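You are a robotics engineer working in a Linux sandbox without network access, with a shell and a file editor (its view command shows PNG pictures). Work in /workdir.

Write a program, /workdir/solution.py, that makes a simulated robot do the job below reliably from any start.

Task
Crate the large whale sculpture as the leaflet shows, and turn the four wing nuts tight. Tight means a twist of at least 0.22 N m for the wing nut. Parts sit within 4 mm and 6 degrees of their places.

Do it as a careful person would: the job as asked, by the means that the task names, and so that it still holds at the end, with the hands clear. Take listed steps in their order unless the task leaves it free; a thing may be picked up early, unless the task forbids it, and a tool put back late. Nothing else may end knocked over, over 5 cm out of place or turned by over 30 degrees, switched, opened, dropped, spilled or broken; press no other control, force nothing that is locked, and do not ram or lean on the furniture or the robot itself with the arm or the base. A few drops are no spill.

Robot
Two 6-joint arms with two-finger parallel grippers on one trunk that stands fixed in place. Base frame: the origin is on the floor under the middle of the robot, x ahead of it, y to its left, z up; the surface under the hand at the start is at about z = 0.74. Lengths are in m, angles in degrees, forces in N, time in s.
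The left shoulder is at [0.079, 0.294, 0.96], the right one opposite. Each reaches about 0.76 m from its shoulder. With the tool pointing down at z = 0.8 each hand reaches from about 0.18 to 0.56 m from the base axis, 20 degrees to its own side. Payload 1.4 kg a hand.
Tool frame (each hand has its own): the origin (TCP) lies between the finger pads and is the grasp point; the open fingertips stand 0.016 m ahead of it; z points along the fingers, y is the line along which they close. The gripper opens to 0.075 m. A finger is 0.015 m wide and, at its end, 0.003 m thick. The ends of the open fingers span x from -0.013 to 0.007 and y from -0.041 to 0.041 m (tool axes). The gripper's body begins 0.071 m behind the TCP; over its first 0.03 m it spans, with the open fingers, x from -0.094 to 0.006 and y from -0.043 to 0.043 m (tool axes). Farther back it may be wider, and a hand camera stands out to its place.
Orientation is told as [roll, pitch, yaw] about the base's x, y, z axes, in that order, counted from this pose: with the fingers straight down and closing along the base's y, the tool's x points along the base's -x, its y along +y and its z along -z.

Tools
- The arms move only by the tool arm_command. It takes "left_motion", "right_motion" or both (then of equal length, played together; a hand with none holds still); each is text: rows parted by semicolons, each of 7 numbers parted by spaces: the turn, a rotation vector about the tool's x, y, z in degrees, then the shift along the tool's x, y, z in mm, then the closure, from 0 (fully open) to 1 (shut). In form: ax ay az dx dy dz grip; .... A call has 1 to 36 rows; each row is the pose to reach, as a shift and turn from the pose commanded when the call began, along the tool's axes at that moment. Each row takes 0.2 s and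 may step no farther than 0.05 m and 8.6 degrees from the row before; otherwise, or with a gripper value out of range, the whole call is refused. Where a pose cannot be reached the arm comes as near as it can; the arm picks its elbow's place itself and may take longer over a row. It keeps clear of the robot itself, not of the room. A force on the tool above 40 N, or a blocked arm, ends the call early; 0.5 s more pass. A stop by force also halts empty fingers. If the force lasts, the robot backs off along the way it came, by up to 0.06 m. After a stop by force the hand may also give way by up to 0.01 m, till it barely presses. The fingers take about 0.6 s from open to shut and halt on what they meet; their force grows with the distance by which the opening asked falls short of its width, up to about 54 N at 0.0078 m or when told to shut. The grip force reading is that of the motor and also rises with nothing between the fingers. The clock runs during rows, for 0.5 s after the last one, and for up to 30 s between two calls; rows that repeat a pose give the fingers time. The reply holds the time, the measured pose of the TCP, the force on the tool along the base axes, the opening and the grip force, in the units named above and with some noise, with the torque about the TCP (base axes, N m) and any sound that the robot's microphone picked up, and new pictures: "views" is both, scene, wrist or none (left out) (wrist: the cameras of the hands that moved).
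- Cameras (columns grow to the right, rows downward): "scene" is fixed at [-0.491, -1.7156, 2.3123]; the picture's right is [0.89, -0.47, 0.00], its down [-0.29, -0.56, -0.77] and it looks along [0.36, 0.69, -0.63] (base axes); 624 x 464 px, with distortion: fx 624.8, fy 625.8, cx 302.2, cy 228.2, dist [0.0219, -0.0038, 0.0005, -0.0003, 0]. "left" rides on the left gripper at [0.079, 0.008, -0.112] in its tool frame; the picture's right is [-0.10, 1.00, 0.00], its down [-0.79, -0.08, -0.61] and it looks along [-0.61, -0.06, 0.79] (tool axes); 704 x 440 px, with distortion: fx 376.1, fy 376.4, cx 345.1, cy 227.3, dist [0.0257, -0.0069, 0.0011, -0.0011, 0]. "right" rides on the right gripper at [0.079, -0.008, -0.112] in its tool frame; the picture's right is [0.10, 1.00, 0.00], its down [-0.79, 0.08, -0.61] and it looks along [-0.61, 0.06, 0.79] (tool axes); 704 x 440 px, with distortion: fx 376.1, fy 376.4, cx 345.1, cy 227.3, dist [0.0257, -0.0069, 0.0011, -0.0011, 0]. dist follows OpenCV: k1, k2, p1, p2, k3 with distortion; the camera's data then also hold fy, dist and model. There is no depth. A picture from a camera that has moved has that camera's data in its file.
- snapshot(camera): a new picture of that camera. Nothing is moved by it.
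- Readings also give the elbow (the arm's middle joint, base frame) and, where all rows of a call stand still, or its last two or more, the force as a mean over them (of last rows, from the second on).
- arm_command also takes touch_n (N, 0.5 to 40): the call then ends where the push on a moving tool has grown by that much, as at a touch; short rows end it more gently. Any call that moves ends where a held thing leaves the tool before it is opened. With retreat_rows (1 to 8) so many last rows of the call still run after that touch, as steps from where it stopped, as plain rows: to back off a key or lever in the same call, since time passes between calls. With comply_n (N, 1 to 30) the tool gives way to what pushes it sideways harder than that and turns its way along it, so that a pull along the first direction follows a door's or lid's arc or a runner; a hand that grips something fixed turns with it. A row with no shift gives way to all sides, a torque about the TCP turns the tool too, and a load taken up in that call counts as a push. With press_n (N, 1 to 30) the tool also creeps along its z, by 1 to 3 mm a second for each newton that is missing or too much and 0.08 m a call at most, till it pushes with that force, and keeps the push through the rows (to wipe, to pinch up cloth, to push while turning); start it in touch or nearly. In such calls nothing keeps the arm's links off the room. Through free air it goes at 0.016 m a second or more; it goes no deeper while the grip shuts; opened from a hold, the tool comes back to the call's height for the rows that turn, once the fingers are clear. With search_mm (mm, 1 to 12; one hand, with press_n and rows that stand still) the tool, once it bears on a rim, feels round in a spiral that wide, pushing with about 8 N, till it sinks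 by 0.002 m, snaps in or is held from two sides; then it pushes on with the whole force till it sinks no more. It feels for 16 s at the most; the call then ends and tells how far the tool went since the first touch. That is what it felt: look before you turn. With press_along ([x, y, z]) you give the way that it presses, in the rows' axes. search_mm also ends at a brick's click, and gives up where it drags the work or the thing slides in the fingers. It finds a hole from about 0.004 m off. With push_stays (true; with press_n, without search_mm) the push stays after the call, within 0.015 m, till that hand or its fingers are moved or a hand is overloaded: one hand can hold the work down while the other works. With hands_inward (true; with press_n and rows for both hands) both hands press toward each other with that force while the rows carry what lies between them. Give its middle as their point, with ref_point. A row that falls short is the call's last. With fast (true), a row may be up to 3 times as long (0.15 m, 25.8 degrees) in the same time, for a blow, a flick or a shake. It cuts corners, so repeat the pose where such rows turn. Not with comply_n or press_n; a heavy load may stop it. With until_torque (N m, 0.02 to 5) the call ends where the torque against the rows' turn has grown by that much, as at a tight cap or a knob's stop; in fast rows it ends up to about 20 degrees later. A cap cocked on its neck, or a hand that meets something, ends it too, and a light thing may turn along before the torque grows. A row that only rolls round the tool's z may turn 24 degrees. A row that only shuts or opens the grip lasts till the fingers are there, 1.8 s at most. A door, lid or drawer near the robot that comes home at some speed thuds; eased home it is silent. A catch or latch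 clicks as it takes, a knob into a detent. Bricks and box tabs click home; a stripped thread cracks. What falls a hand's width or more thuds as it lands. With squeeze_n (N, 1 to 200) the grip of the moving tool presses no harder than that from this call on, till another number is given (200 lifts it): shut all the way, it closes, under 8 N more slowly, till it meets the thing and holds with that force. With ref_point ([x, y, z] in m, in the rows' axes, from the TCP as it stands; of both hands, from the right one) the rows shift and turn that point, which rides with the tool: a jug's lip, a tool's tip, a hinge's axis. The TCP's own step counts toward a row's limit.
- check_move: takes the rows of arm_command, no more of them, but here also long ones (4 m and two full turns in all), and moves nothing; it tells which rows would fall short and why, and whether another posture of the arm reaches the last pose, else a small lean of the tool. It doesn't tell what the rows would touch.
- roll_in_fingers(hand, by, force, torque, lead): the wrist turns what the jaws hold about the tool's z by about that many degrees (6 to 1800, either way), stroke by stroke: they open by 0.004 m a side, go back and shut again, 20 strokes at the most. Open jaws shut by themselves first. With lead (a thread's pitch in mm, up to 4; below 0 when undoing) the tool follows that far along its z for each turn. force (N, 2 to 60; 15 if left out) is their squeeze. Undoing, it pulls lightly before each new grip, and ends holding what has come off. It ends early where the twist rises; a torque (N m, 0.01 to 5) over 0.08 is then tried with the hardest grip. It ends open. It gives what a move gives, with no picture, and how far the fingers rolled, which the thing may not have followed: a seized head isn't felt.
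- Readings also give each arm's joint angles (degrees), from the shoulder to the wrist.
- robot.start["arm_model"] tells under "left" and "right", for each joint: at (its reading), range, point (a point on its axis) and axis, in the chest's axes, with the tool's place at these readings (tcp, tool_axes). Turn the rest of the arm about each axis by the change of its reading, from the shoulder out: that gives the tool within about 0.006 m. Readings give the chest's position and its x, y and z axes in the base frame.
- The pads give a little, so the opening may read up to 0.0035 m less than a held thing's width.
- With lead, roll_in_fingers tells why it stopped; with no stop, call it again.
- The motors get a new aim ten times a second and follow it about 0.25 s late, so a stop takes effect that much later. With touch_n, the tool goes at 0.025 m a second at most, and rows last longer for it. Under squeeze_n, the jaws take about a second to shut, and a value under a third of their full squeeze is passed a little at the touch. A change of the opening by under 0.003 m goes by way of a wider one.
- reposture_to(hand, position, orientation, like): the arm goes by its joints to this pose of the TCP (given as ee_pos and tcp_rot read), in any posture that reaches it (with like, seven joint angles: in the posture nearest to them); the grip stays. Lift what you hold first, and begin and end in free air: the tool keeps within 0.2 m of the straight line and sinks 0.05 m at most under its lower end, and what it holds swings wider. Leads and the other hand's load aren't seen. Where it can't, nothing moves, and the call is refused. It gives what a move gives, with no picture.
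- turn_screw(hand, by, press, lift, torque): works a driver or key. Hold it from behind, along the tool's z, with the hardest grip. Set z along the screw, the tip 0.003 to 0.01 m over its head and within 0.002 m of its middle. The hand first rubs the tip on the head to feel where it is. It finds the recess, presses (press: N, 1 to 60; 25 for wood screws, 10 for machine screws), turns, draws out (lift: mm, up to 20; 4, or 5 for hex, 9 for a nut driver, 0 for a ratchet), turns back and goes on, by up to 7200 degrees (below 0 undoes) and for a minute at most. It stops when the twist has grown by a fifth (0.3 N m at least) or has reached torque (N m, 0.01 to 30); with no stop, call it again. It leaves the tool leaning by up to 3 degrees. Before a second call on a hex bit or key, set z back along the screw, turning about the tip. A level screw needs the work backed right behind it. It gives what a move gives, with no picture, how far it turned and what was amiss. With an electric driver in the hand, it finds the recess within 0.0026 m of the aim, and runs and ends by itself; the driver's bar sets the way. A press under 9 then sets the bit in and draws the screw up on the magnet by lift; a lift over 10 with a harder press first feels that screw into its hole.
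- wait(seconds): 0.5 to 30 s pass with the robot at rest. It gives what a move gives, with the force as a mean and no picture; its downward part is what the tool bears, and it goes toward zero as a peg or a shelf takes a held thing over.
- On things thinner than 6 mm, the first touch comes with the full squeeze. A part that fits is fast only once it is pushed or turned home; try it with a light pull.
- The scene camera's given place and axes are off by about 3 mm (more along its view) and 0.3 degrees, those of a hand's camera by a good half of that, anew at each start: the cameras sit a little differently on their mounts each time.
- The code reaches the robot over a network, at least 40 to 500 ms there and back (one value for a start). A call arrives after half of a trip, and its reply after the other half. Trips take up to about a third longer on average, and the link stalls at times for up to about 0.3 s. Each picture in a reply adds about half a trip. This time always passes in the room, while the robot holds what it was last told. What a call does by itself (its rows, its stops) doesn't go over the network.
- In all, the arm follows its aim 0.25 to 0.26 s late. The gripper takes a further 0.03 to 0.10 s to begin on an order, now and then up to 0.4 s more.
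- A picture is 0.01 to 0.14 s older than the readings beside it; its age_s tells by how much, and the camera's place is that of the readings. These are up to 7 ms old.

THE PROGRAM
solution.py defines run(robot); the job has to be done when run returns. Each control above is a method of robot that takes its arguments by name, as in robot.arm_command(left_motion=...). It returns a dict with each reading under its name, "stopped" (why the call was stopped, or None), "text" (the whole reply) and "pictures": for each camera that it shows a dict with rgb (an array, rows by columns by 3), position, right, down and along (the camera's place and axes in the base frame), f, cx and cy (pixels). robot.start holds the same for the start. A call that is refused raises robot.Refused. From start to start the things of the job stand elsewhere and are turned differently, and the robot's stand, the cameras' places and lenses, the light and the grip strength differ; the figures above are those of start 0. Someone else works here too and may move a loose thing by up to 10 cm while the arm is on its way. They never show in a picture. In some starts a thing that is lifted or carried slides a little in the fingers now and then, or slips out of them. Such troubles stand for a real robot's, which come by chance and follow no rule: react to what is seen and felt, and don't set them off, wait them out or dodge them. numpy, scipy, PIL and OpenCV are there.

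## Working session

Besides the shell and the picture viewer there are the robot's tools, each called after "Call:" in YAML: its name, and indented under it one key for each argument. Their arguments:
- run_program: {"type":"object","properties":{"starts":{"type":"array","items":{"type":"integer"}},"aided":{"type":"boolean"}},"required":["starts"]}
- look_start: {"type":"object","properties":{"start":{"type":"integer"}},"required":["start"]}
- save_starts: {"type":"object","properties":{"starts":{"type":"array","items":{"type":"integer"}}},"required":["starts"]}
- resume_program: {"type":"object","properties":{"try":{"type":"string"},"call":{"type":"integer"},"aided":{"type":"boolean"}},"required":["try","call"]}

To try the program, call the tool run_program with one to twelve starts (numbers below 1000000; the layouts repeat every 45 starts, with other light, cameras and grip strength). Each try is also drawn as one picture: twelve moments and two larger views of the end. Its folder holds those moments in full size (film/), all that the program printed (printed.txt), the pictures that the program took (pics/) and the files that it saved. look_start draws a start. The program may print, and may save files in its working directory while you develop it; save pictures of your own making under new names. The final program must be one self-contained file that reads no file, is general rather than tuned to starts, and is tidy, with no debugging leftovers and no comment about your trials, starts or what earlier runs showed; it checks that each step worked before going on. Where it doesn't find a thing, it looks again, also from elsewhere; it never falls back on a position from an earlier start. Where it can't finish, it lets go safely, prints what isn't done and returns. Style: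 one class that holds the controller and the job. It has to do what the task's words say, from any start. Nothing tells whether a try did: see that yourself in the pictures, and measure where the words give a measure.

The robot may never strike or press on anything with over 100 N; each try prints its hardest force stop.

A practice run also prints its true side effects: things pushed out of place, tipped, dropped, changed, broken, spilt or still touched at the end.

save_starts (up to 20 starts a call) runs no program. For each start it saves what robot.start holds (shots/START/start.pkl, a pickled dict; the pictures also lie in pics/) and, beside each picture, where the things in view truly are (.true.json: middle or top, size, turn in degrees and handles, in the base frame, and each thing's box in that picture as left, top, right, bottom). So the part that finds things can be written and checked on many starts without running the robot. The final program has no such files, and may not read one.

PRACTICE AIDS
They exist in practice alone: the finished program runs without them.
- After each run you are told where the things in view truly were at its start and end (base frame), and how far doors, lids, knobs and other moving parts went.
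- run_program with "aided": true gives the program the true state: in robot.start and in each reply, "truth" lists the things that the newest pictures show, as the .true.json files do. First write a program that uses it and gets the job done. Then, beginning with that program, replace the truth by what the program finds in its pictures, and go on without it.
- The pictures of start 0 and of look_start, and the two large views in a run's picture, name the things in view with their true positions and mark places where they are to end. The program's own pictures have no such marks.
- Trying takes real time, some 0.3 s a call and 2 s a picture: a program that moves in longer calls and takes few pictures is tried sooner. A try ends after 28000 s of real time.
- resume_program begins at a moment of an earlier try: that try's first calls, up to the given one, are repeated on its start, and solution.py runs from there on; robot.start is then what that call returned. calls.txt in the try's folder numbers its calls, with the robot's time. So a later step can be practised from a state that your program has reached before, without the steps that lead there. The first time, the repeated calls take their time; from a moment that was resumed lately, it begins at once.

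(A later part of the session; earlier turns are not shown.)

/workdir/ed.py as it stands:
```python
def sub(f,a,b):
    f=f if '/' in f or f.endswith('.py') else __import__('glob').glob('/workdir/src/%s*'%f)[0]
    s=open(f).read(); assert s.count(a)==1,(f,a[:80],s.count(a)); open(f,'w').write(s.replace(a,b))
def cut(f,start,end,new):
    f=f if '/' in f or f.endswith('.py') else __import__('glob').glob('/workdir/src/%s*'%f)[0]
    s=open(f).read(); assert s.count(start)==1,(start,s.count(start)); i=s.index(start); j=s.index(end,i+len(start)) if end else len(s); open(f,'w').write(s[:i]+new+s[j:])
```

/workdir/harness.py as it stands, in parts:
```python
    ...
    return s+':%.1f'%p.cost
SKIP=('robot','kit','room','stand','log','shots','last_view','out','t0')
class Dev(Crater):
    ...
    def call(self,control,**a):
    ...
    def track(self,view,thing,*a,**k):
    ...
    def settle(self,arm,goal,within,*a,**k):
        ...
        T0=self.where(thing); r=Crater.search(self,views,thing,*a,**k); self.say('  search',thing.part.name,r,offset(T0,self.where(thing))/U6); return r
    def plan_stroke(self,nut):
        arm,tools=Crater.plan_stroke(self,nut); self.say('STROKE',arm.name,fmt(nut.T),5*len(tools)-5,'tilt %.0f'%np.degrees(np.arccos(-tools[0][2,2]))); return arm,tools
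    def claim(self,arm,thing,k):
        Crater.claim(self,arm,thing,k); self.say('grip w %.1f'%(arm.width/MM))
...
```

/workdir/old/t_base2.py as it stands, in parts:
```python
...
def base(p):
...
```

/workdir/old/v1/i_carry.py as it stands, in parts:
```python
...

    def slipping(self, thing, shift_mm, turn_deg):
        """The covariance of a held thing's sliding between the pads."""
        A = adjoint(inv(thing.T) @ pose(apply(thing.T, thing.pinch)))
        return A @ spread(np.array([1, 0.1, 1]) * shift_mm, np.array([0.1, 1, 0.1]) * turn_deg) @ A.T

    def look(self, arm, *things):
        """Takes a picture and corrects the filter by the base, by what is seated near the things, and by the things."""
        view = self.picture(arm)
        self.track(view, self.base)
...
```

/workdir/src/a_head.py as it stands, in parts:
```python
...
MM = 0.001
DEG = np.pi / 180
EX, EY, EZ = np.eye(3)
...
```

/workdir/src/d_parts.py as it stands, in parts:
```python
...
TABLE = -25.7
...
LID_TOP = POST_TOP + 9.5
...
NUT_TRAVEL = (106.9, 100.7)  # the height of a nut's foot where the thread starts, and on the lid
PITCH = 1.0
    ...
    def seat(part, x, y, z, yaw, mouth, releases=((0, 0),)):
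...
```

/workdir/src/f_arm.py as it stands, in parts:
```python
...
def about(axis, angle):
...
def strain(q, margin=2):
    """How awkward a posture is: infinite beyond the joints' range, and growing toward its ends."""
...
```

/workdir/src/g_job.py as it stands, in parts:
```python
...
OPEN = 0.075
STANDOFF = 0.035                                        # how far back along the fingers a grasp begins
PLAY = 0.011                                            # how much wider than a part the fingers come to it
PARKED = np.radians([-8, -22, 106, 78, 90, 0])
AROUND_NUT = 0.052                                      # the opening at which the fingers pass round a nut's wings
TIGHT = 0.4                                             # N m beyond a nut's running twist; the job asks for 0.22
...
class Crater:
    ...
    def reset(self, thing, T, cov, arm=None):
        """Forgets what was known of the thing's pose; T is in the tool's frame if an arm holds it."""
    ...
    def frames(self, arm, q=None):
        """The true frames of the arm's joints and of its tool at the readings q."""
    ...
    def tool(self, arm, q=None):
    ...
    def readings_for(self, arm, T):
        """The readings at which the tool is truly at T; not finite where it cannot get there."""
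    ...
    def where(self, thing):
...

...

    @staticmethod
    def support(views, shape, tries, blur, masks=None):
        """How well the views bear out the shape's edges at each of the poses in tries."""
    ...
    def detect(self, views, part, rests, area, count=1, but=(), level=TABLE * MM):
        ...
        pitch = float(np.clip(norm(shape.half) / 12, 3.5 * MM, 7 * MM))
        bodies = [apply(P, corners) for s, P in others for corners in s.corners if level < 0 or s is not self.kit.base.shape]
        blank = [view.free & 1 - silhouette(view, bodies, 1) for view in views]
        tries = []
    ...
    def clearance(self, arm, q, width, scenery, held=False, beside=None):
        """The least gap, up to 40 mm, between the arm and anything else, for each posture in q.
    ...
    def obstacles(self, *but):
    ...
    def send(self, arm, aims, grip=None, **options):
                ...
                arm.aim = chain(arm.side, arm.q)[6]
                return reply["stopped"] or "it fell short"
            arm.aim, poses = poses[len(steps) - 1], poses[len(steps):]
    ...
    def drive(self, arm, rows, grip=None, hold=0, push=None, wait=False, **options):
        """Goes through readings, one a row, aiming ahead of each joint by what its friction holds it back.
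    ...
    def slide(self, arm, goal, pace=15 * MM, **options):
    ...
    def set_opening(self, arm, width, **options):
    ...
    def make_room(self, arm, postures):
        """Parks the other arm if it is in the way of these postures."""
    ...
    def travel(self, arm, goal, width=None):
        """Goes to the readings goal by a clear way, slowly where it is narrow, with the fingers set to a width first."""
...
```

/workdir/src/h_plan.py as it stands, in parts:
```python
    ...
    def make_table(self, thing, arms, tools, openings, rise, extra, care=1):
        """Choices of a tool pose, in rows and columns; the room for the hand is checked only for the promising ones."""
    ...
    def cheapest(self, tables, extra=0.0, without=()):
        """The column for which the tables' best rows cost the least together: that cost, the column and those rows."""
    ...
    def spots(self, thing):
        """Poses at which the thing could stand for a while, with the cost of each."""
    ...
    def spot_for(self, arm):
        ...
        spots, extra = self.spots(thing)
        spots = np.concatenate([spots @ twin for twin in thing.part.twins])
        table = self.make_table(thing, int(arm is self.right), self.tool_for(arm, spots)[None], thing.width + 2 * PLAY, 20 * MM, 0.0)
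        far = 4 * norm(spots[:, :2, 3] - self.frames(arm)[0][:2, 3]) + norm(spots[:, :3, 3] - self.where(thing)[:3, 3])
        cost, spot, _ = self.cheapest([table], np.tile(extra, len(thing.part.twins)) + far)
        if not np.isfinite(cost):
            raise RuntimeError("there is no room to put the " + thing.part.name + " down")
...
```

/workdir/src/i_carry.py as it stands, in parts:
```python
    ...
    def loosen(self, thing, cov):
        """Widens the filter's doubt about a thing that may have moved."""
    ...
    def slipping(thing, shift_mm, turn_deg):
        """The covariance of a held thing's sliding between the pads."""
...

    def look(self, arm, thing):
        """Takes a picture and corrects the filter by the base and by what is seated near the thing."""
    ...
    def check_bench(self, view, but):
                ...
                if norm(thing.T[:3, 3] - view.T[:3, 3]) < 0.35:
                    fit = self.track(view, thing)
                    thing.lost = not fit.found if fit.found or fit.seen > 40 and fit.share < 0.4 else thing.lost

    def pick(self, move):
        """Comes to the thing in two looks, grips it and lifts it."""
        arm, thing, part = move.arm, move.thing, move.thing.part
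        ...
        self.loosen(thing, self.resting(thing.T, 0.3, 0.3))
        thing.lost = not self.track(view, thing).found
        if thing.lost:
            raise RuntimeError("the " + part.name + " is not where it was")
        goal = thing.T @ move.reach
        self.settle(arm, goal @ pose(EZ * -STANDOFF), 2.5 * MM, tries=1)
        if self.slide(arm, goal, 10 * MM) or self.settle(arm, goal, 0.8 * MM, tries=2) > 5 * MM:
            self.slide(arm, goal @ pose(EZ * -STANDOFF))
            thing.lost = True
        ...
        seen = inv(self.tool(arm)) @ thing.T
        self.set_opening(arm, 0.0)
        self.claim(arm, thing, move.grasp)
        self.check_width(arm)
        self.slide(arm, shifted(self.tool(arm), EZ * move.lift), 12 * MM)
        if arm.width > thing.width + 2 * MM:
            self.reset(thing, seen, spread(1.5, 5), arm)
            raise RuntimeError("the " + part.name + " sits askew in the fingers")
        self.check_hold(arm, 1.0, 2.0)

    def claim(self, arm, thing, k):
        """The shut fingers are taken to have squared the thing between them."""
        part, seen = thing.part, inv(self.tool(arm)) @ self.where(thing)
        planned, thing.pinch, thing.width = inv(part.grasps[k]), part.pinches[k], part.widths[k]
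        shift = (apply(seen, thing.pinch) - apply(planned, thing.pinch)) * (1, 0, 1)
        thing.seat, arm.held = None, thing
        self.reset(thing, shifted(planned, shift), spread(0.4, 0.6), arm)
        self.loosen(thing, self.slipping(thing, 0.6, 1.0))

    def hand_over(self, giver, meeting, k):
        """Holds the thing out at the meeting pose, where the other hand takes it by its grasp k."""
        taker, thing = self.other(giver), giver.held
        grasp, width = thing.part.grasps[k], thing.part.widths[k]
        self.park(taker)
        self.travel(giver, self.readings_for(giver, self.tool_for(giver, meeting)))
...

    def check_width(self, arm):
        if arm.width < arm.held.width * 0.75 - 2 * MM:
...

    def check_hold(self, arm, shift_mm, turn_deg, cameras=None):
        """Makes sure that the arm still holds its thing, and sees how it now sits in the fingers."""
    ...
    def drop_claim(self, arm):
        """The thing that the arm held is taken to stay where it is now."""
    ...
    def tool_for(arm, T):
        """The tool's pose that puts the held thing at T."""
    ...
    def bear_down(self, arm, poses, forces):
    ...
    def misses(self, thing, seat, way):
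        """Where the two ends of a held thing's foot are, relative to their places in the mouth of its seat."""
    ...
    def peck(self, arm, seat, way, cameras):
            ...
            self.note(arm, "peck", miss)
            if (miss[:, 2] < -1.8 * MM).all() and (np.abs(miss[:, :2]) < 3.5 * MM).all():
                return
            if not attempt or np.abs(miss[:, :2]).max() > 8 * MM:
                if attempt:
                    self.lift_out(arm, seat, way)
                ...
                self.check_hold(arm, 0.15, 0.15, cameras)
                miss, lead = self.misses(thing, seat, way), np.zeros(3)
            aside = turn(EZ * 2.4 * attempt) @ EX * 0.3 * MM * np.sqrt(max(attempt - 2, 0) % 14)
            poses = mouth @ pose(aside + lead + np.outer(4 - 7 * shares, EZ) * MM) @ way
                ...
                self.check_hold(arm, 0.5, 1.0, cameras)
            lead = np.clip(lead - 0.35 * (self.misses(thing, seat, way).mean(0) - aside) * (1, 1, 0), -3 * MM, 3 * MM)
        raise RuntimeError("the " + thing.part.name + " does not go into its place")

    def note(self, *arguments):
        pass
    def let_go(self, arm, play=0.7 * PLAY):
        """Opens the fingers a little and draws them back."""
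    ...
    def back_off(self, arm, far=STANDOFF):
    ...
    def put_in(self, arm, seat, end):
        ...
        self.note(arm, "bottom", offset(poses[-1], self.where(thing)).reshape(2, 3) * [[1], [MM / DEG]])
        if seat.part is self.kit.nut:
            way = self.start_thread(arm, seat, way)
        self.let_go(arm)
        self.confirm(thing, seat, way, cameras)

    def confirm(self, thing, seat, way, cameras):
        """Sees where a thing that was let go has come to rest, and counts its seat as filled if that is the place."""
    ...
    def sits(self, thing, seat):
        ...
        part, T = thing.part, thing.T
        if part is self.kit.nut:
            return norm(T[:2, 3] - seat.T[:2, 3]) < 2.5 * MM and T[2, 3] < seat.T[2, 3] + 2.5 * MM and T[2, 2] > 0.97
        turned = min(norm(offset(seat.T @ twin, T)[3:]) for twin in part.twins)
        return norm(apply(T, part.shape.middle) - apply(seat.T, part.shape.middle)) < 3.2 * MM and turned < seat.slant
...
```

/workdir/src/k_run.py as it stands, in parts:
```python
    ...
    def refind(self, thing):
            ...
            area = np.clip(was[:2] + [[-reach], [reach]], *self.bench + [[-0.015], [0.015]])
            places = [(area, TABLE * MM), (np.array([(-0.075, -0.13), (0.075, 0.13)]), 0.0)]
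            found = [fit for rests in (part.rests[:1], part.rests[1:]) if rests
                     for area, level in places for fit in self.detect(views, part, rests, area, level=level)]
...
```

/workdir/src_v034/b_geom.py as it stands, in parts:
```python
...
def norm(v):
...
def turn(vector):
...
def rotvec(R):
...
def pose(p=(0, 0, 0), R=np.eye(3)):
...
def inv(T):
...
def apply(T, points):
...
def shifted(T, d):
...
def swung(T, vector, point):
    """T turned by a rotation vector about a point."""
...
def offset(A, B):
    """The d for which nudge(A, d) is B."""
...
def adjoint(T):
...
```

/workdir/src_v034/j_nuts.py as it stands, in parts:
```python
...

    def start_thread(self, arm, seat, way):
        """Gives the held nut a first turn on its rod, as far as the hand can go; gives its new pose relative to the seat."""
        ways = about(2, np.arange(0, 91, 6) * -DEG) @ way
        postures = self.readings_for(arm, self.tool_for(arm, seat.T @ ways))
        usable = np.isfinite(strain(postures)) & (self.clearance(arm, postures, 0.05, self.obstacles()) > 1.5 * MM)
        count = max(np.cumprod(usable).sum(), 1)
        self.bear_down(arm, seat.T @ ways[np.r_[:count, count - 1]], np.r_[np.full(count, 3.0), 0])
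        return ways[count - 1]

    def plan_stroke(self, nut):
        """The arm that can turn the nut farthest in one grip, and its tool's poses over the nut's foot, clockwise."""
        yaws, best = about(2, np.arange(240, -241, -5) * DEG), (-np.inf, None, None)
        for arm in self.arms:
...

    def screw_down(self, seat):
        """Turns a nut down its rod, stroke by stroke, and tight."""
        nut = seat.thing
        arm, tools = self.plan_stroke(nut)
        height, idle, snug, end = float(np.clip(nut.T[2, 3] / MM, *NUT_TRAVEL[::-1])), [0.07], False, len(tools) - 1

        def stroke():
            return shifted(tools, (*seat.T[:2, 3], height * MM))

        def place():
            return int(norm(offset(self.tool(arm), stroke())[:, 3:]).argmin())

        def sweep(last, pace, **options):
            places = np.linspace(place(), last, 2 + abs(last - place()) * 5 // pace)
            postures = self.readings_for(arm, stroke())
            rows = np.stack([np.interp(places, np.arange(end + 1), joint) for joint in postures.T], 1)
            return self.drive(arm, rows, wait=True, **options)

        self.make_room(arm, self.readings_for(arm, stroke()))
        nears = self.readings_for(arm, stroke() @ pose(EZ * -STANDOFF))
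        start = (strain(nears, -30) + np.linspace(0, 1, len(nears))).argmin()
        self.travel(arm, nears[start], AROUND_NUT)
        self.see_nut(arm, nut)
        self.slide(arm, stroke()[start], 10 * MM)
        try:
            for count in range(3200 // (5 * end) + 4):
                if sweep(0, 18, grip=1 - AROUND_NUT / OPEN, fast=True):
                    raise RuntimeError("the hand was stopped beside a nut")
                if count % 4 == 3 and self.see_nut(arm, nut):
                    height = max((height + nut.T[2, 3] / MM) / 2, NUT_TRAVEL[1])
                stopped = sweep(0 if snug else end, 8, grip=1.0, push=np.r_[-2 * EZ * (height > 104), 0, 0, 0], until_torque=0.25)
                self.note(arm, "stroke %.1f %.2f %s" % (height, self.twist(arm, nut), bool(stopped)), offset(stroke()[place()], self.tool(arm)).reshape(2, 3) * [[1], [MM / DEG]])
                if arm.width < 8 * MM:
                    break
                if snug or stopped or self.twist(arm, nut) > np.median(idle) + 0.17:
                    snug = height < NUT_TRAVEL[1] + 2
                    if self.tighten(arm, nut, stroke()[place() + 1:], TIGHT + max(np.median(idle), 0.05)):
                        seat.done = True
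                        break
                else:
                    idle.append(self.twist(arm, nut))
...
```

```bash
cd /workdir && cat > e1.py <<'E'
from ed import *
# --- slipping mostly along gravity
cut('i_','    @staticmethod\n    def slipping','    def look(','''    def slipping(self, thing, shift_mm, turn_deg):
        """The covariance of a held thing's sliding between the pads, which is mostly downward."""
        down = self.tool(thing.arm)[2, :3]
        axes = turn(EY * np.arctan2(down[0], down[2]))
        A = adjoint(inv(thing.T) @ pose(apply(thing.T, thing.pinch)))
        return A @ spread(np.array([0.4, 0.1, 1]) * shift_mm, np.array([0.1, 1, 0.1]) * turn_deg, axes) @ A.T

''')
sub('i_','''        thing.lost = not self.track(view, thing).found
        if thing.lost:
            raise RuntimeError("the " + part.name + " is not where it was")
''','''        fit = self.track(view, thing)
        thing.lost = not fit.found and fit.seen > 14
        if thing.lost:
            raise RuntimeError("the " + part.name + " is not where it was")
''')
sub('i_','''        if self.slide(arm, goal, 10 * MM) or self.settle(arm, goal, 0.8 * MM, tries=2) > 5 * MM:
''','''        if self.slide(arm, goal, 10 * MM) not in (None, FELL_SHORT) or self.settle(arm, goal, 0.8 * MM, tries=2) > 5 * MM:
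''')
sub('g_','return reply["stopped"] or "it fell short"','return reply["stopped"] or FELL_SHORT')
sub('g_','PARKED = np','FELL_SHORT = "it fell short"\nPARKED = np')
sub('i_','''        self.set_opening(arm, 0.0)
        self.claim(arm, thing, move.grasp)
        self.check_width(arm)
''','''        self.set_opening(arm, 0.0)
        if arm.width < 0.75 * part.widths[move.grasp] - 2 * MM:
            self.set_opening(arm, move.opening)
            self.back_off(arm)
            thing.lost = True
            raise RuntimeError("the fingers did not get hold of the " + part.name)
        self.claim(arm, thing, move.grasp)
''')
cut('i_','    def claim(','    def hand_over(','''    def claim(self, arm, thing, k):
        """The shut fingers are taken to have squared the thing between them, save a nut, which they hold by its round hub."""
        part, seen = thing.part, inv(self.tool(arm)) @ self.where(thing)
        planned, thing.pinch, thing.width = inv(part.grasps[k]), part.pinches[k], part.widths[k]
        by_hub = part is self.kit.nut and 10 * MM < thing.width < 20 * MM
        shift = (apply(seen, thing.pinch) - apply(planned, thing.pinch)) * (1, 0, 1)
        askew = rotvec(seen[:3, :3] @ planned[:3, :3].T)
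        yaw = np.clip(askew @ planned[:3, 2], -20 * DEG, 20 * DEG) * by_hub
        held = shifted(swung(planned, askew * EY, apply(planned, thing.pinch)), shift) @ about(2, yaw)
        thing.seat, arm.held = None, thing
        self.reset(thing, held, spread(0.4, np.array([0.6, 0.6, 8 if by_hub else 0.6])), arm)
        self.loosen(thing, self.slipping(thing, 0.8, 1.0))

''')
cut('i_','    def check_width(','    def check_hold(','')
sub('i_','''        self.check_width(arm)
        self.loosen(thing, self.slipping(thing, shift_mm, turn_deg))
''','''        if arm.width < 1.3 * MM:
            self.drop_claim(arm).lost = True
            raise RuntimeError("the " + thing.part.name + " has slipped out of the fingers")
        self.loosen(thing, self.slipping(thing, shift_mm, turn_deg))
''')
# --- the nut's peck is proved by a swing
sub('i_','''            if (miss[:, 2] < -1.8 * MM).all() and (np.abs(miss[:, :2]) < 3.5 * MM).all():
                return
            if not attempt or np.abs(miss[:, :2]).max() > 8 * MM:
''','''            if seat.part is not self.kit.nut:
                if (miss[:, 2] < -1.8 * MM).all() and (np.abs(miss[:, :2]) < 3.5 * MM).all():
                    return
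            elif attempt and (miss[:, 2].mean() < 1.5 * MM or attempt % 4 == 0) and self.is_caught(arm):
                return
            miss = self.misses(thing, seat, way)
            if not attempt or np.abs(miss[:, :2]).max() > 7 * MM:
''')
sub('i_','''    def note(self, *arguments):''','''    def is_caught(self, arm):
        """Whether the held thing has gone on a rod: the arm then cannot swing it aside."""
        before = self.where(arm.held)[:3, 3]
        swing = np.eye(6)[0] * 14 * MM / norm((before - self.frames(arm)[0][:3, 3])[:2])
        swing *= (1, -1)[self.clearance(arm, arm.q + np.outer((1, -1), swing), arm.width, self.obstacles()).argmax()]
        self.drive(arm, arm.q + np.outer((0, 0.3, 0.6, 1, 1), swing), push=np.r_[-1.0 * EZ, 0, 0, 0])
        self.note(arm, "swing", (self.where(arm.held)[:3, 3] - before)[None])
        return norm((self.where(arm.held)[:3, 3] - before)[:2]) < 6 * MM

    def note(self, *arguments):''')
sub('i_','''        if seat.part is self.kit.nut:
            way = self.start_thread(arm, seat, way)
        self.let_go(arm)
        self.confirm(thing, seat, way, cameras)
''','''        if seat.part is self.kit.nut:
            return self.start_thread(arm, seat, way)
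        self.let_go(arm)
        self.confirm(thing, seat, way, cameras)
''')
sub('i_','''        if part is self.kit.nut:
            return norm(T[:2, 3] - seat.T[:2, 3]) < 2.5 * MM and T[2, 3] < seat.T[2, 3] + 2.5 * MM and T[2, 2] > 0.97
''','')
cut('j_','    def start_thread','    def plan_stroke','''    def start_thread(self, arm, seat, way):
        """Gives the held nut a first turn on its rod, as far as the hand can go, and lets it go."""
        nut, poses = arm.held, seat.T @ about(2, np.arange(0, 91, 6) * -DEG) @ way
        postures = self.readings_for(arm, self.tool_for(arm, poses))
        usable = np.isfinite(strain(postures)) & (self.clearance(arm, postures, nut.width + PLAY, self.obstacles()) > 1.5 * MM)
        count = max(np.cumprod(usable).sum(), 1)
        self.bear_down(arm, poses[np.r_[:count, count - 1]], np.r_[np.full(count, 3.0), 0])
        self.let_go(arm)
        self.reset(nut, poses[count - 1], spread(0.5, 5))
        nut.seat, seat.thing = seat, nut

''')
cut('j_','    def screw_down',None,'''    def screw_down(self, seat):
        """Turns a nut down its rod, stroke by stroke, and tight."""
        nut = seat.thing
        arm, tools = self.plan_stroke(nut)
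        height, idle = float(np.clip(nut.T[2, 3] / MM, *NUT_TRAVEL[::-1])), [0.06]

        def stroke():
            return shifted(tools, (*seat.T[:2, 3], height * MM))

        self.make_room(arm, self.readings_for(arm, stroke()))
        nears = self.readings_for(arm, stroke() @ pose(EZ * -STANDOFF))
        start = (strain(nears, -30) + np.linspace(0, 1, len(nears))).argmin()
        self.travel(arm, nears[start], AROUND_NUT)
        self.see_nut(arm, nut)
        self.slide(arm, stroke()[start], 10 * MM)
        try:
            for count in range(650 // len(tools) + 4):
                back = self.readings_for(arm, stroke()[np.r_[self.place_in(arm, tools):0:-3, 0]])
                if self.drive(arm, back, 1 - AROUND_NUT / OPEN, wait=True, fast=True):
                    raise RuntimeError("the hand was stopped beside a nut")
                if count % 4 == 3 and self.see_nut(arm, nut):
                    height = max((height + nut.T[2, 3] / MM) / 2, NUT_TRAVEL[1])
                self.set_opening(arm, 0.0)
                if arm.width < 8 * MM:
                    break
                seat.done = self.wind(arm, nut, stroke(), height - NUT_TRAVEL[1], idle)
                if seat.done:
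                    break
                height = max(height - PITCH * len(tools) * 5 / 360, NUT_TRAVEL[1])
        finally:
            self.set_opening(arm, AROUND_NUT)
            self.back_off(arm)
        seen = self.see_nut(arm, nut)
        self.note(arm, "tight", nut.T[None, :3, 3])
        if not seen and not seat.done:
            seat.thing, nut.seat, nut.lost = None, None, True
            raise RuntimeError("a nut has come off its rod")
        seat.done = seat.done and not (seen and nut.T[2, 3] > (NUT_TRAVEL[1] + 2.5) * MM)
        if not seat.done:
            raise RuntimeError("a nut is not yet down and tight")

    def place_in(self, arm, tools):
        """The index of the pose in tools that is turned most like the arm's tool."""
        return int(norm(offset(self.tool(arm), tools)[:, 3:]).argmin())

    def wind(self, arm, nut, tools, left, idle):
        """Turns the gripped nut through these tool poses, in shorter steps when few millimetres of thread are left and when
        it grows stiff. idle collects the twists of free running. Tells whether the nut has come tight."""
        postures, place = self.readings_for(arm, tools), 0
        for _ in range(len(tools) + 5):
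            running = max(np.median(idle), 0.05)
            extra = self.twist(arm, nut) - running
            self.note(arm, "twist %.1f %d %.2f" % (left, place, extra), offset(tools[place], self.tool(arm)).reshape(2, 3) * [[1], [MM / DEG]])
            if extra > TIGHT:
                self.call("wait", seconds=0.5)
                if self.twist(arm, nut) - running > TIGHT - 0.05:
                    return arm.width > 8 * MM
            elif extra < 0.12 and place:
                idle.append(extra + running)
            if place == len(tools) - 1:
                break
            rows = postures[place + 1:][:1 if extra > 0.12 else 4 if left < 1.6 else 11]
            guard = dict(until_torque=0.45) if len(rows) > 4 else {}
            stopped = self.drive(arm, rows, hold=1, push=np.r_[-2 * EZ * (left > 3.3), 0, 0, 0], **guard)
            place = self.place_in(arm, tools) if stopped else place + len(rows)
        return False
''')
# --- spots: any rest, and a little drop if need be
sub('h_','''        spots = np.concatenate([spots @ twin for twin in thing.part.twins])
''','''        spots = np.concatenate([shifted(spots @ twin, EZ * drop) for drop in (0, 6 * MM) for twin in thing.part.twins])
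''')
sub('h_','''        cost, spot, _ = self.cheapest([table], np.tile(extra, len(thing.part.twins)) + far)
''','''        cost, spot, _ = self.cheapest([table], np.resize(extra, len(spots)) + far + 3 * (spots[:, 2, 3] > spots[0, 2, 3] + 3 * MM))
''')
sub('k_','''            places = [(area, TABLE * MM), (np.array([(-0.075, -0.13), (0.075, 0.13)]), 0.0)]
''','''            places = [(area, TABLE * MM), (np.array([(-0.075, -0.13), (0.075, 0.13)]), LID_TOP * MM * self.steps["lid"][0].done)]
''')
sub('g_','''        bodies = [apply(P, corners) for s, P in others for corners in s.corners if level < 0 or s is not self.kit.base.shape]
''','''        bodies = [body for s, P in others for corners in s.corners if (body := apply(P, corners))[:, 2].max() > level + 2 * MM]
''')
E
python e1.py && grep -n "def about" -A8 src/*.py | head -12; grep -n "check_width" src/*.py harness.py; cat sim.py | head -80; cat simall.sh
```

```text
src/f_arm.py:20:def about(axis, angle):
src/f_arm.py-21-    T = np.zeros(np.shape(angle) + (4, 4))
src/f_arm.py-22-    i, j = (axis + 1) % 3, (axis + 2) % 3
src/f_arm.py-23-    T[..., axis, axis] = T[..., 3, 3] = 1
src/f_arm.py-24-    T[..., i, i] = T[..., j, j] = np.cos(angle)
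src/f_arm.py-25-    T[..., j, i] = np.sin(angle)
src/f_arm.py-26-    T[..., i, j] = -T[..., j, i]
src/f_arm.py-27-    return T
src/f_arm.py-28-
from dev import *
import harness as H, tools_lay
fmt=H.fmt
BASES=pickle.load(open('/workdir/tmp/bases.pkl','rb'))
KIT=make_kit()
def world(i):
    J=Crater.__new__(Crater); J.kit=kit=KIT; J.room=room_shape(); J.stand=stand_shape(); J.steps=make_steps(kit)
    J.arms=[Record(name=n,side=s,at=k*ARM_STATES,balls=hand_balls(s),q=PARKED.copy(),play=np.zeros(6),sag=np.zeros(6),grip=0,held=None,width=0.0,
        mount=np.array([[.1*s,-.79,-.61,.079],[1,.08*s,.06*s,-.008*s],[0,-.61,.79,-.112],[0,0,0,1]])) for k,(n,s) in enumerate((('left',-1),('right',1)))]
    J.left,J.right=J.arms
    J.x=np.zeros(2*ARM_STATES); J.P=np.eye(2*ARM_STATES)*1e-8; b=BASES[i%45]
    for a in J.arms: J.x[a.at+30:a.at+33]=-b
    J.things=[]; J.ghosts=[]; J.floor=TABLE*MM; J.base=J.add_thing(kit.base,pose(),np.zeros((6,6))); J.bench=np.array([[-0.215,-0.6],[0.268,0.55]])
    T=tools_lay.things(i%45); names={'foam cradle':kit.cradle,'large whale sculpture':kit.whale,'corner post':kit.post,'crate lid':kit.lid}
    Z=np.zeros((6,6))
    for t in T:
        if t['name'] in names:
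            c=(np.array(t['centre'])-b)/MM; J.add_thing(names[t['name']],flat(c[0],c[1],TABLE,t['yaw']),Z)
    for n in ('long','short'):
        S=[t for t in T if t['name']==n+' slat']
        if len(S)<4: print('  only',len(S),n,end='')
        if not S: continue
        c=(np.mean([t['centre'] for t in S],0)-b)/MM; R=flat(c[0],c[1],TABLE,S[0]['yaw'])
        J.add_thing(kit.racks[n][1],R,Z)
        for p in rack_places(): J.add_thing(getattr(kit,n),R@p,Z)
    rng=np.random.default_rng(i)
    while len(J.of_kind(kit.nut))<4:
        P=flat(rng.uniform(-220,207),rng.uniform(-290,200),TABLE,rng.uniform(0,180))
        if P[0,3]+b[0]>0.2 and min(distance(s,apply(inv(Q),P[:3,3]+EZ*0.005)) for s,Q in J.scenery())>0.035: J.add_thing(kit.nut,P,Z)
    return J
def tilt(T): return np.degrees(np.arccos(-T[2,2]))
def describe(J,p):
    G=p.thing.part.grasps[p.grasp]; sk=norm(offset(G,p.reach)[3:])/DEG
    s='%s%.0f'%(p.arm.name[0],tilt(p.thing.T@p.reach))+('s%.0f'%sk if sk>1 else '')+('R' if p.thing.part.rough[p.grasp] else '')
    if p.meeting is not None: s+='><%.0f,%.0f'%(tilt(p.meeting@G),tilt(p.meeting@p.thing.part.grasps[p.second])); G=p.thing.part.grasps[p.second]
    if p.seat: s+='/%.0f'%tilt(p.seat.T@p.end.way@G)+('v%.0f'%(p.end.drop/MM) if p.end.drop else '')+('L' if p.end.lean else '')
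    else: s+='*'
    return s+':%.1f'%p.cost
def dry(i,prep=None):
    J=world(i); out=[]; bad=[]
    if prep: prep(J)
    names=list(J.steps)
    for name,seats in J.steps.items():
        o=[]
        if name!='wing nuts':
            for _ in range(4):
                p=J.plan_ahead(seats,[s for n in ('lid','wing nuts') if names.index(n)>names.index(name) for s in J.steps[n]])
                if p is None: break
                o.append('<early '+p.thing.part.name+'>'+describe(J,p)); p.thing.T=p.spot
        for part in {id(s.part):s.part for s in seats}.values():
            for _ in range(10):
                op=[s for s in seats if s.part is part and not s.thing]; loose=[t for t in J.of_kind(part) if not t.seat]
                if not op or not loose: break
                p=J.plan(op)
                if not np.isfinite(p.cost):
                    o.append('X[out %s in %s]'%('/'.join(''.join('LR'[a] for a in(0,1) if np.isfinite(J.cheapest([x],np.where(x.arms[0]==a,0,np.inf))[0])) or '-' for x in p.outs),'/'.join(''.join('LR'[a] for a in(0,1) if np.isfinite(J.cheapest([w],np.where(w.arms[0]==a,0,np.inf))[0])) or '-' for w in p.ways)))
                    bad.append(name+':'+part.name[:5]+o[-1])
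                    for s,t in zip(op,loose): s.thing=t; t.seat=s; t.T=s.T; s.done=True
                    break
                o.append(('' if p.thing.part is part else '<'+p.thing.part.name+'>')+describe(J,p))
                if p.seat: p.seat.thing=p.thing; p.thing.seat=p.seat; p.thing.T=p.seat.T; p.seat.done=True
                else: p.thing.T=p.spot
            else: bad.append(name+' LOOP')
        hard=[x for x in o if x[0]!='X' and (float(x.split(':')[1])>7 or '*' in x)]
        if hard: bad.append(name[:3]+'{'+' '.join(hard[:4])+'}')
        out.append(name[:5]+' '+' '.join(o))
    return out,bad
if __name__=='__main__':
    for i in eval(sys.argv[1]):
        t=time.time(); out,bad=dry(i)
        print(i,BASES[i][:2].round(2),'%.0fs'%(time.time()-t),*(['\n     '+o for o in out] if len(sys.argv)>2 else bad),flush=True)
#!/bin/bash
(timeout 570 python sim.py "range(0,45,2)" > tmp/sim_a.txt 2>&1 &  timeout 570 python sim.py "range(1,45,2)" > tmp/sim_b.txt 2>&1; wait); cat tmp/sim_a.txt tmp/sim_b.txt | sort -n | cut -c1-250
```

```bash
cd /workdir && cat > e2.py <<'E'
from ed import *
sub('h_','''        spots = np.concatenate([shifted(spots @ twin, EZ * drop) for drop in (0, 6 * MM) for twin in thing.part.twins])
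        table = self.make_table(thing, int(arm is self.right), self.tool_for(arm, spots)[None], thing.width + 2 * PLAY, 20 * MM, 0.0)
''','''        spots = np.concatenate([spots @ twin for twin in thing.part.twins])
        tools = self.tool_for(arm, shifted(spots, EZ * 5 * MM))
        table = self.make_table(thing, int(arm is self.right), tools[None], thing.width + 2 * PLAY, 20 * MM, 0.0)
''')
sub('h_',''' + far + 3 * (spots[:, 2, 3] > spots[0, 2, 3] + 3 * MM))''',''' + far)''')
sub('i_','''                miss, lead = self.misses(thing, seat, way), np.zeros(3)
''','''                miss = self.misses(thing, seat, way)
''')
sub('i_','''            lead = np.clip(lead - 0.35 * (self.misses(thing, seat, way).mean(0) - aside) * (1, 1, 0), -3 * MM, 3 * MM)
''','''            astray = np.clip(self.misses(thing, seat, way).mean(0) - aside, -2.5 * MM, 2.5 * MM)
            lead = np.clip(lead - 0.35 * astray * (1, 1, 0), -3 * MM, 3 * MM)
''')
E
python e2.py && ls runs/034_start52 runs/034_start50 runs/034_start66 runs/034_start59 | grep "ck_\(lid\|nut\)" | tr '\n' ' '; sed -n 90,130p harness.py; (./simall.sh > tmp/simall.txt 2>&1 &)
```

```text
ck_lid_461.pkl ck_nut_480.pkl ck_nut_624.pkl ck_nut_645.pkl ck_nut_805.pkl ck_nut_811.pkl ck_nut_821.pkl ck_nut_829.pkl ck_nut_835.pkl ck_nut_840.pkl ck_nut_889.pkl ck_nut_891.pkl ck_nut_893.pkl ck_lid_401.pkl ck_nut_430.pkl ck_nut_475.pkl ck_lid_417.pkl ck_nut_436.pkl ck_nut_588.pkl ck_nut_613.pkl ck_nut_743.pkl ck_nut_752.pkl ck_nut_795.pkl ck_lid_450.pkl ck_nut_1008.pkl ck_nut_1014.pkl ck_nut_1022.pkl ck_nut_1030.pkl ck_nut_1038.pkl ck_nut_1046.pkl ck_nut_1054.pkl ck_nut_1062.pkl ck_nut_1071.pkl ck_nut_473.pkl ck_nut_641.pkl ck_nut_662.pkl ck_nut_947.pkl ck_nut_971.pkl         open('log.pkl','wb').write(dumps((self.log,self.shots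),self.kit))
def guarded(J,f):
    try: f()
    except Exception as e:
        J.say(traceback.format_exc()); print(traceback.format_exc()[-300:])
    J.checkpoint('end'); J.say('end cpu %.0f wall %.0f'%(time.process_time(),time.time()-J.t0),show=True)
```

```bash
cd /workdir && python build.py resume 034_start52/ck_lid_401.pkl && cat solution.py
```

```text
import sys
sys.path.insert(0,'/workdir')
from harness import *
def run(robot):
    J=Dev(robot,resume='/workdir/runs/034_start52/ck_lid_401.pkl')
    def job():
        J.survey=lambda:None; J.do_job()
    guarded(J,job)
```

Call:
resume_program:
  try: "034_start52"
  call: 401
  aided: true

```text
start 52: the program crashed; ended at 782 s after 3 calls; force stops 0; side effects: none; picture: runs/037_start52/film.png
truly, at the start (base frame, m): foam cradle middle [0.586, 0.155, 0.758], turned 105.0 degrees; foam cradle middle [0.623, -0.034, 0.758], turned -82.0 degrees; large whale sculpture middle [0.628, 0.326, 0.761], turned -22.0 degrees; corner post middle [0.503, -0.21, 0.787], turned -33.0 degrees; corner post middle [0.306, -0.102, 0.787], turned -180.0 degrees; corner post middle [0.609, -0.173, 0.787], turned -91.0 degrees; corner post middle [0.584, -0.236, 0.787], turned -9.0 degrees; long slat middle [0.382, 0.284, 0.768], turned -2.0 degrees; long slat middle [0.381, 0.25, 0.768], turned -2.0 degrees; long slat middle [0.38, 0.216, 0.768], turned -2.0 degrees; long slat middle [0.379, 0.182, 0.768], turned -2.0 degrees; short slat middle [0.345, 0.487, 0.768], turned 6.0 degrees; short slat middle [0.349, 0.454, 0.768], turned 6.0 degrees; short slat middle [0.352, 0.42, 0.768], turned 6.0 degrees; short slat middle [0.356, 0.386, 0.768], turned 6.0 degrees; crate lid middle [0.527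, -0.43, 0.756], turned 104.0 degrees
truly, at the end (base frame, m): foam cradle middle [0.458, -0.076, 0.779], turned 0.0 degrees; large whale sculpture middle [0.458, -0.014, 0.801], turned -89.0 degrees; corner post middle [0.395, 0.106, 0.808], turned -91.0 degrees; corner post middle [0.521, 0.106, 0.808], turned -179.0 degrees; corner post middle [0.395, -0.13, 0.808], turned -1.0 degrees; corner post middle [0.521, -0.13, 0.808], turned 88.0 degrees; long slat middle [0.395, -0.012, 0.833], turned -90.0 degrees; long slat middle [0.521, -0.011, 0.833], turned -90.0 degrees; long slat middle [0.395, -0.011, 0.788], turned -90.0 degrees; long slat middle [0.521, -0.012, 0.788], turned -90.0 degrees; short slat middle [0.459, -0.129, 0.788], turned 0.0 degrees; short slat middle [0.458, -0.13, 0.833], turned 1.0 degrees; short slat middle [0.458, 0.106, 0.833], turned 0.0 degrees; short slat middle [0.458, 0.106, 0.788], turned 0.0 degrees; crate lid middle [0.457, -0.012, 0.872], turned 90.0 degrees; wing nut middle [0.3, -0.195, 0.749], turned 9.0 degrees
resumed /workdir/runs/034_start52/ck_lid_401.pkl 772.0 772.0
_id=lambda o:ids.get(id(o)) if isinstance(o,Record) else None; P.dump(obj); return f.getvalue()
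                                                                                                                    ~~~~~~^^^^^
AttributeError: Can't get local object 'run.<locals>.job.<locals>.<lambda>'

Traceback (most recent call last):
  File "solution.py", line 8, in run
    guarded(J,job)
    ~~~~~~~^^^^^^^
  File "/workdir/harness.py", line 95, in guarded
    J.checkpoint('end'); J.say('end cpu %.0f wall %.0f'%(time.process_time(),time.time()-J.t0),show=True)
    ~~~~~~~~~~~~^^^^^^^
  File "/workdir/harness.py", line 87, in checkpoint
    open('ck_%s_%d.pkl'%(name,self.n),'wb').write(dumps({k:v for k,v in vars(self).items() if k not in SKIP},self.kit)); self.save()
                                                  ~~~~~^^^^^^^^^^^^^^^^^^^^^^^^^^^^^^^^^^^^^^^^^^^^^^^^^^^^^^^^^^^^^^^
  File "/workdir/harness.py", line 15, in dumps
    f=io.BytesIO(); P=pickle.Pickler(f); P.persistent_id=lambda o:ids.get(id(o)) if isinstance(o,Record) else None; P.dump(obj); return f.getvalue()
                                                                                                                    ~~~~~~^^^^^
AttributeError: Can't get local object 'run.<locals>.job.<locals>.<lambda>'
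```

```bash
cd /workdir && sed -i "s/SKIP=('robot',/SKIP=('survey','robot',/" harness.py && cat runs/037_start52/trace.txt | cut -c1-200 | tail -20
```

```text
  File "solution.py", line 7, in job
    J.survey=lambda:None; J.do_job()
                          ~~~~~~~~^^
  File "all.py", line 2469, in do_job
    self.do_step(name)
    ~~~~~~~~~~~~^^^^^^
  File "all.py", line 2457, in do_step
    self.advance(left)
    ~~~~~~~~~~~~^^^^^^
  File "/workdir/harness.py", line 76, in advance
    finally: self.checkpoint(seats[0].part.name[:4])
             ~~~~~~~~~~~~~~~^^^^^^^^^^^^^^^^^^^^^^^^
  File "/workdir/harness.py", line 87, in checkpoint
    open('ck_%s_%d.pkl'%(name,self.n),'wb').write(dumps({k:v for k,v in vars(self).items() if k not in SKIP},self.kit)); self.save()
                                                  ~~~~~^^^^^^^^^^^^^^^^^^^^^^^^^^^^^^^^^^^^^^^^^^^^^^^^^^^^^^^^^^^^^^^
  File "/workdir/harness.py", line 15, in dumps
    f=io.BytesIO(); P=pickle.Pickler(f); P.persistent_id=lambda o:ids.get(id(o)) if isinstance(o,Record) else None; P.dump(obj); return f.getvalue()
                                                                                                                    ~~~~~~^^^^^
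AttributeError: Can't get local object 'run.<locals>.job.<locals>.<lambda>'
```

```bash
cd /workdir && cat runs/037_start52/trace.txt | cut -c1-200 | head -40; cat tmp/simall.txt
```

```text
[401 772] MOVE nut (-149.5 104.8 -25.9|0.0 0.1 53.8) l18/18:1.9 pinch [0. 0. 6.] to (63.0 118.0 106.9|0.0 0.0 0.0)
[404 782]   track left base ok share 0.99 seen 162 sur 0 [ 0.06  0.22 -0.11 -0.   -0.    0.06]
[404 782]   track left post NO share 0.75 seen 8 sur 0 [0. 0. 0. 0. 0. 0.]
[404 782]   track left nut ok share 0.99 seen 51 sur 0 [ 0.03  0.8   0.12 -0.   -0.02  0.3 ]
[404 782]   track left nut ok share 0.84 seen 29 sur 0 [-0.11 -1.18  0.01  0.   -0.   -0.2 ]
[404 782] TROUBLE TypeError("can't multiply sequence by non-int of type 'numpy.bool'") follow
[404 782] Traceback (most recent call last):
  File "/workdir/harness.py", line 74, in advance
    try: Crater.advance(self,seats)
         ~~~~~~~~~~~~~~^^^^^^^^^^^^
  File "all.py", line 2446, in advance
    self.carry(move)
    ~~~~~~~~~~^^^^^^
  File "/workdir/harness.py", line 72, in carry
    Crater.carry(self,m)
    ~~~~~~~~~~~~^^^^^^^^
  File "all.py", line 2266, in carry
    self.pick(move)
    ~~~~~~~~~^^^^^^
  File "all.py", line 1962, in pick
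    self.travel(arm, self.readings_for(arm, thing.T @ move.reach @ pose(EZ * -STANDOFF)), move.opening)
    ~~~~~~~~~~~^^^^^^^^^^^^^^^^^^^^^^^^^^^^^^^^^^^^^^^^^^^^^^^^^^^^^^^^^^^^^^^^^^^^^^^^^^^^^^^^^^^^^^^^
  File "all.py", line 1441, in travel
    if stopped := self.follow(arm, path, pace, 1 - width / OPEN if change else None, wait=change):
                  ~~~~~~~~~~~^^^^^^^^^^^^^^^^^^^^^^^^^^^^^^^^^^^^^^^^^^^^^^^^^^^^^^^^^^^^^^^^^^^^
  File "all.py", line 1292, in follow
    return self.drive(arm, rows, grip, hold, **options)
           ~~~~~~~~~~^^^^^^^^^^^^^^^^^^^^^^^^^^^^^^^^^^
  File "all.py", line 1307, in drive
    stopped = self.send(arm, [self.aim_of(arm)] * wait + aims, grip, **options)
                             ~~~~~~~~~~~~~~~~~~~^~~~~~
TypeError: can't multiply sequence by non-int of type 'numpy.bool'

During handling of the above exception, another exception occurred:

Traceback (most recent call last):
  File "/workdir/harness.py", line 92, in guarded
    try: f()
         ~^^
  File "solution.py", line 7, in job
0 [ 0.37 -0.04] 17s
1 [ 0.41 -0.16] 14s
2 [ 0.46 -0.16] 15s cra{<post>r42*:5.6 r48s12R*:9.4}
3 [ 0.41 -0.15] 15s
4 [ 0.5  -0.06] 14s wha{l38*:8.5}
5 [ 0.41 -0.11] 15s
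6 [ 0.52 -0.01] 17s cra{r42R*:5.7} low{r60/60v75L:7.3}
7 [ 0.46 -0.02] 14s
8 [ 0.41 -0.  ] 15s wha{l36*:3.5}
9 [ 0.41 -0.06] 16s
10 [ 0.47 -0.16] 13s wha{l23R*:8.7}
11 [ 0.46 -0.11] 22s cra{l48R*:6.2} wha{l36*:4.1} lid{<early nut>r18*:7.6}
12 [ 0.5  -0.17] 19s wha{l55*:9.4 r42*:3.9} low{<early nut>r42s30R*:11.4}
13 [ 0.46 -0.17] 15s wha{l23R*:9.1} win{l46s24R*:12.8}
14 [ 0.41 -0.05] 15s
15 [ 0.41 -0.16] 20s wha{l36*:3.4}
16 [ 0.55 -0.07] 14s whale:whaleX[out L in LR] low{r42><44,70/72v78L:15.5} upp{r60><69,74/72v34L:18.0} wing nuts:nutX[out -/- in LR/LR]
17 [ 0.45 -0.06] 16s
18 [ 0.51 -0.06] 17s cra{r54s28R*:13.8} wha{l33R*:10.6} pos{<early nut>r36s15*:10.6} low{l60/60v75L:7.7}
19 [ 0.42 -0.15] 19s lid{<early nut>l24s15R*:10.3}
20 [ 0.41 -0.16] 13s wha{l36*:3.4}
21 [ 0.41 -0.  ] 13s
22 [ 0.51 -0.11] 19s cra{r48R*:4.9} wing nuts:nutX[out - in R]
23 [ 0.52 -0.1 ] 19s wha{l23R*:9.1} low{<early nut>r34s24R*:11.0 r48/48v78L:7.2}
24 [ 0.46 -0.15] 19s wha{l36*:4.5} pos{r54*:3.9} win{r30s15R*:11.2}
25 [ 0.53 -0.15] 15s cra{<post>r54s12*:8.2 r48R*:8.3} wha{l32*:9.6} low{r48/48v78L:9.2}
26 [ 0.47 -0.12] 19s
27 [ 0.52 -0.11] 18s cra{l54R*:6.3 r60s12R*:10.9} wha{l37s12R*:14.7} low{r48/48v78L:7.1}
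28 [ 0.46 -0.11] 17s
29 [ 0.47 -0.15] 14s wha{l24R*:9.2}
30 [ 0.5  -0.06] 16s
31 [ 0.51 -0.16] 19s cra{l54s12R*:7.4} wha{l23R*:11.1} low{<early nut>r38s13R*:9.9} lid{r22s12*:5.9}
32 [ 0.46 -0.11] 17s wha{l36*:4.5}
33 [ 0.35 -0.16] 17s
34 [ 0.55 -0.01] 11s cra{r59s30R*:15.4} wha{l36*:8.1 l26R*:12.3} pos{l57s15/42:7.8} low{r60><87,53/78v78L:20.5} upp{l36*:12.0 r0><48,35/78v34L:17.3} wing nuts:nutX[out -/-/- in LR/R/LR]
35 [ 0.52 -0.16] 21s cra{r36R*:5.1} wha{<early nut>r47s24R*:11.6 l36*:7.5 l6*:7.4 l13*:8.7} pos{r30*:6.3} low{r48/48v78L:7.5}
36 [ 0.45 -0.16] 13s wha{l36*:4.0}
37 [ 0.41 -0.11] 18s
38 [ 0.46 -0.15] 21s cra{r30R*:5.9} wha{l54s24*:10.3 l36*:4.1} lid{<early nut>r18*:7.0}
39 [ 0.41 -0.11] 16s
40 [ 0.45 -0.17] 15s wha{l36*:6.7}
41 [ 0.36 -0.07] 16s
42 [ 0.41 -0.07] 27s
43 [ 0.51 -0.06] 18s cra{r49s28R*:9.5} wha{l54*:4.4} pos{r36*:6.0} low{<early nut>r36R*:7.7}
44 [ 0.51 -0.06] 18s cra{l54R*:5.1 r48s12R*:9.2} wha{l42*:4.7} pos{r0*:4.8}
```

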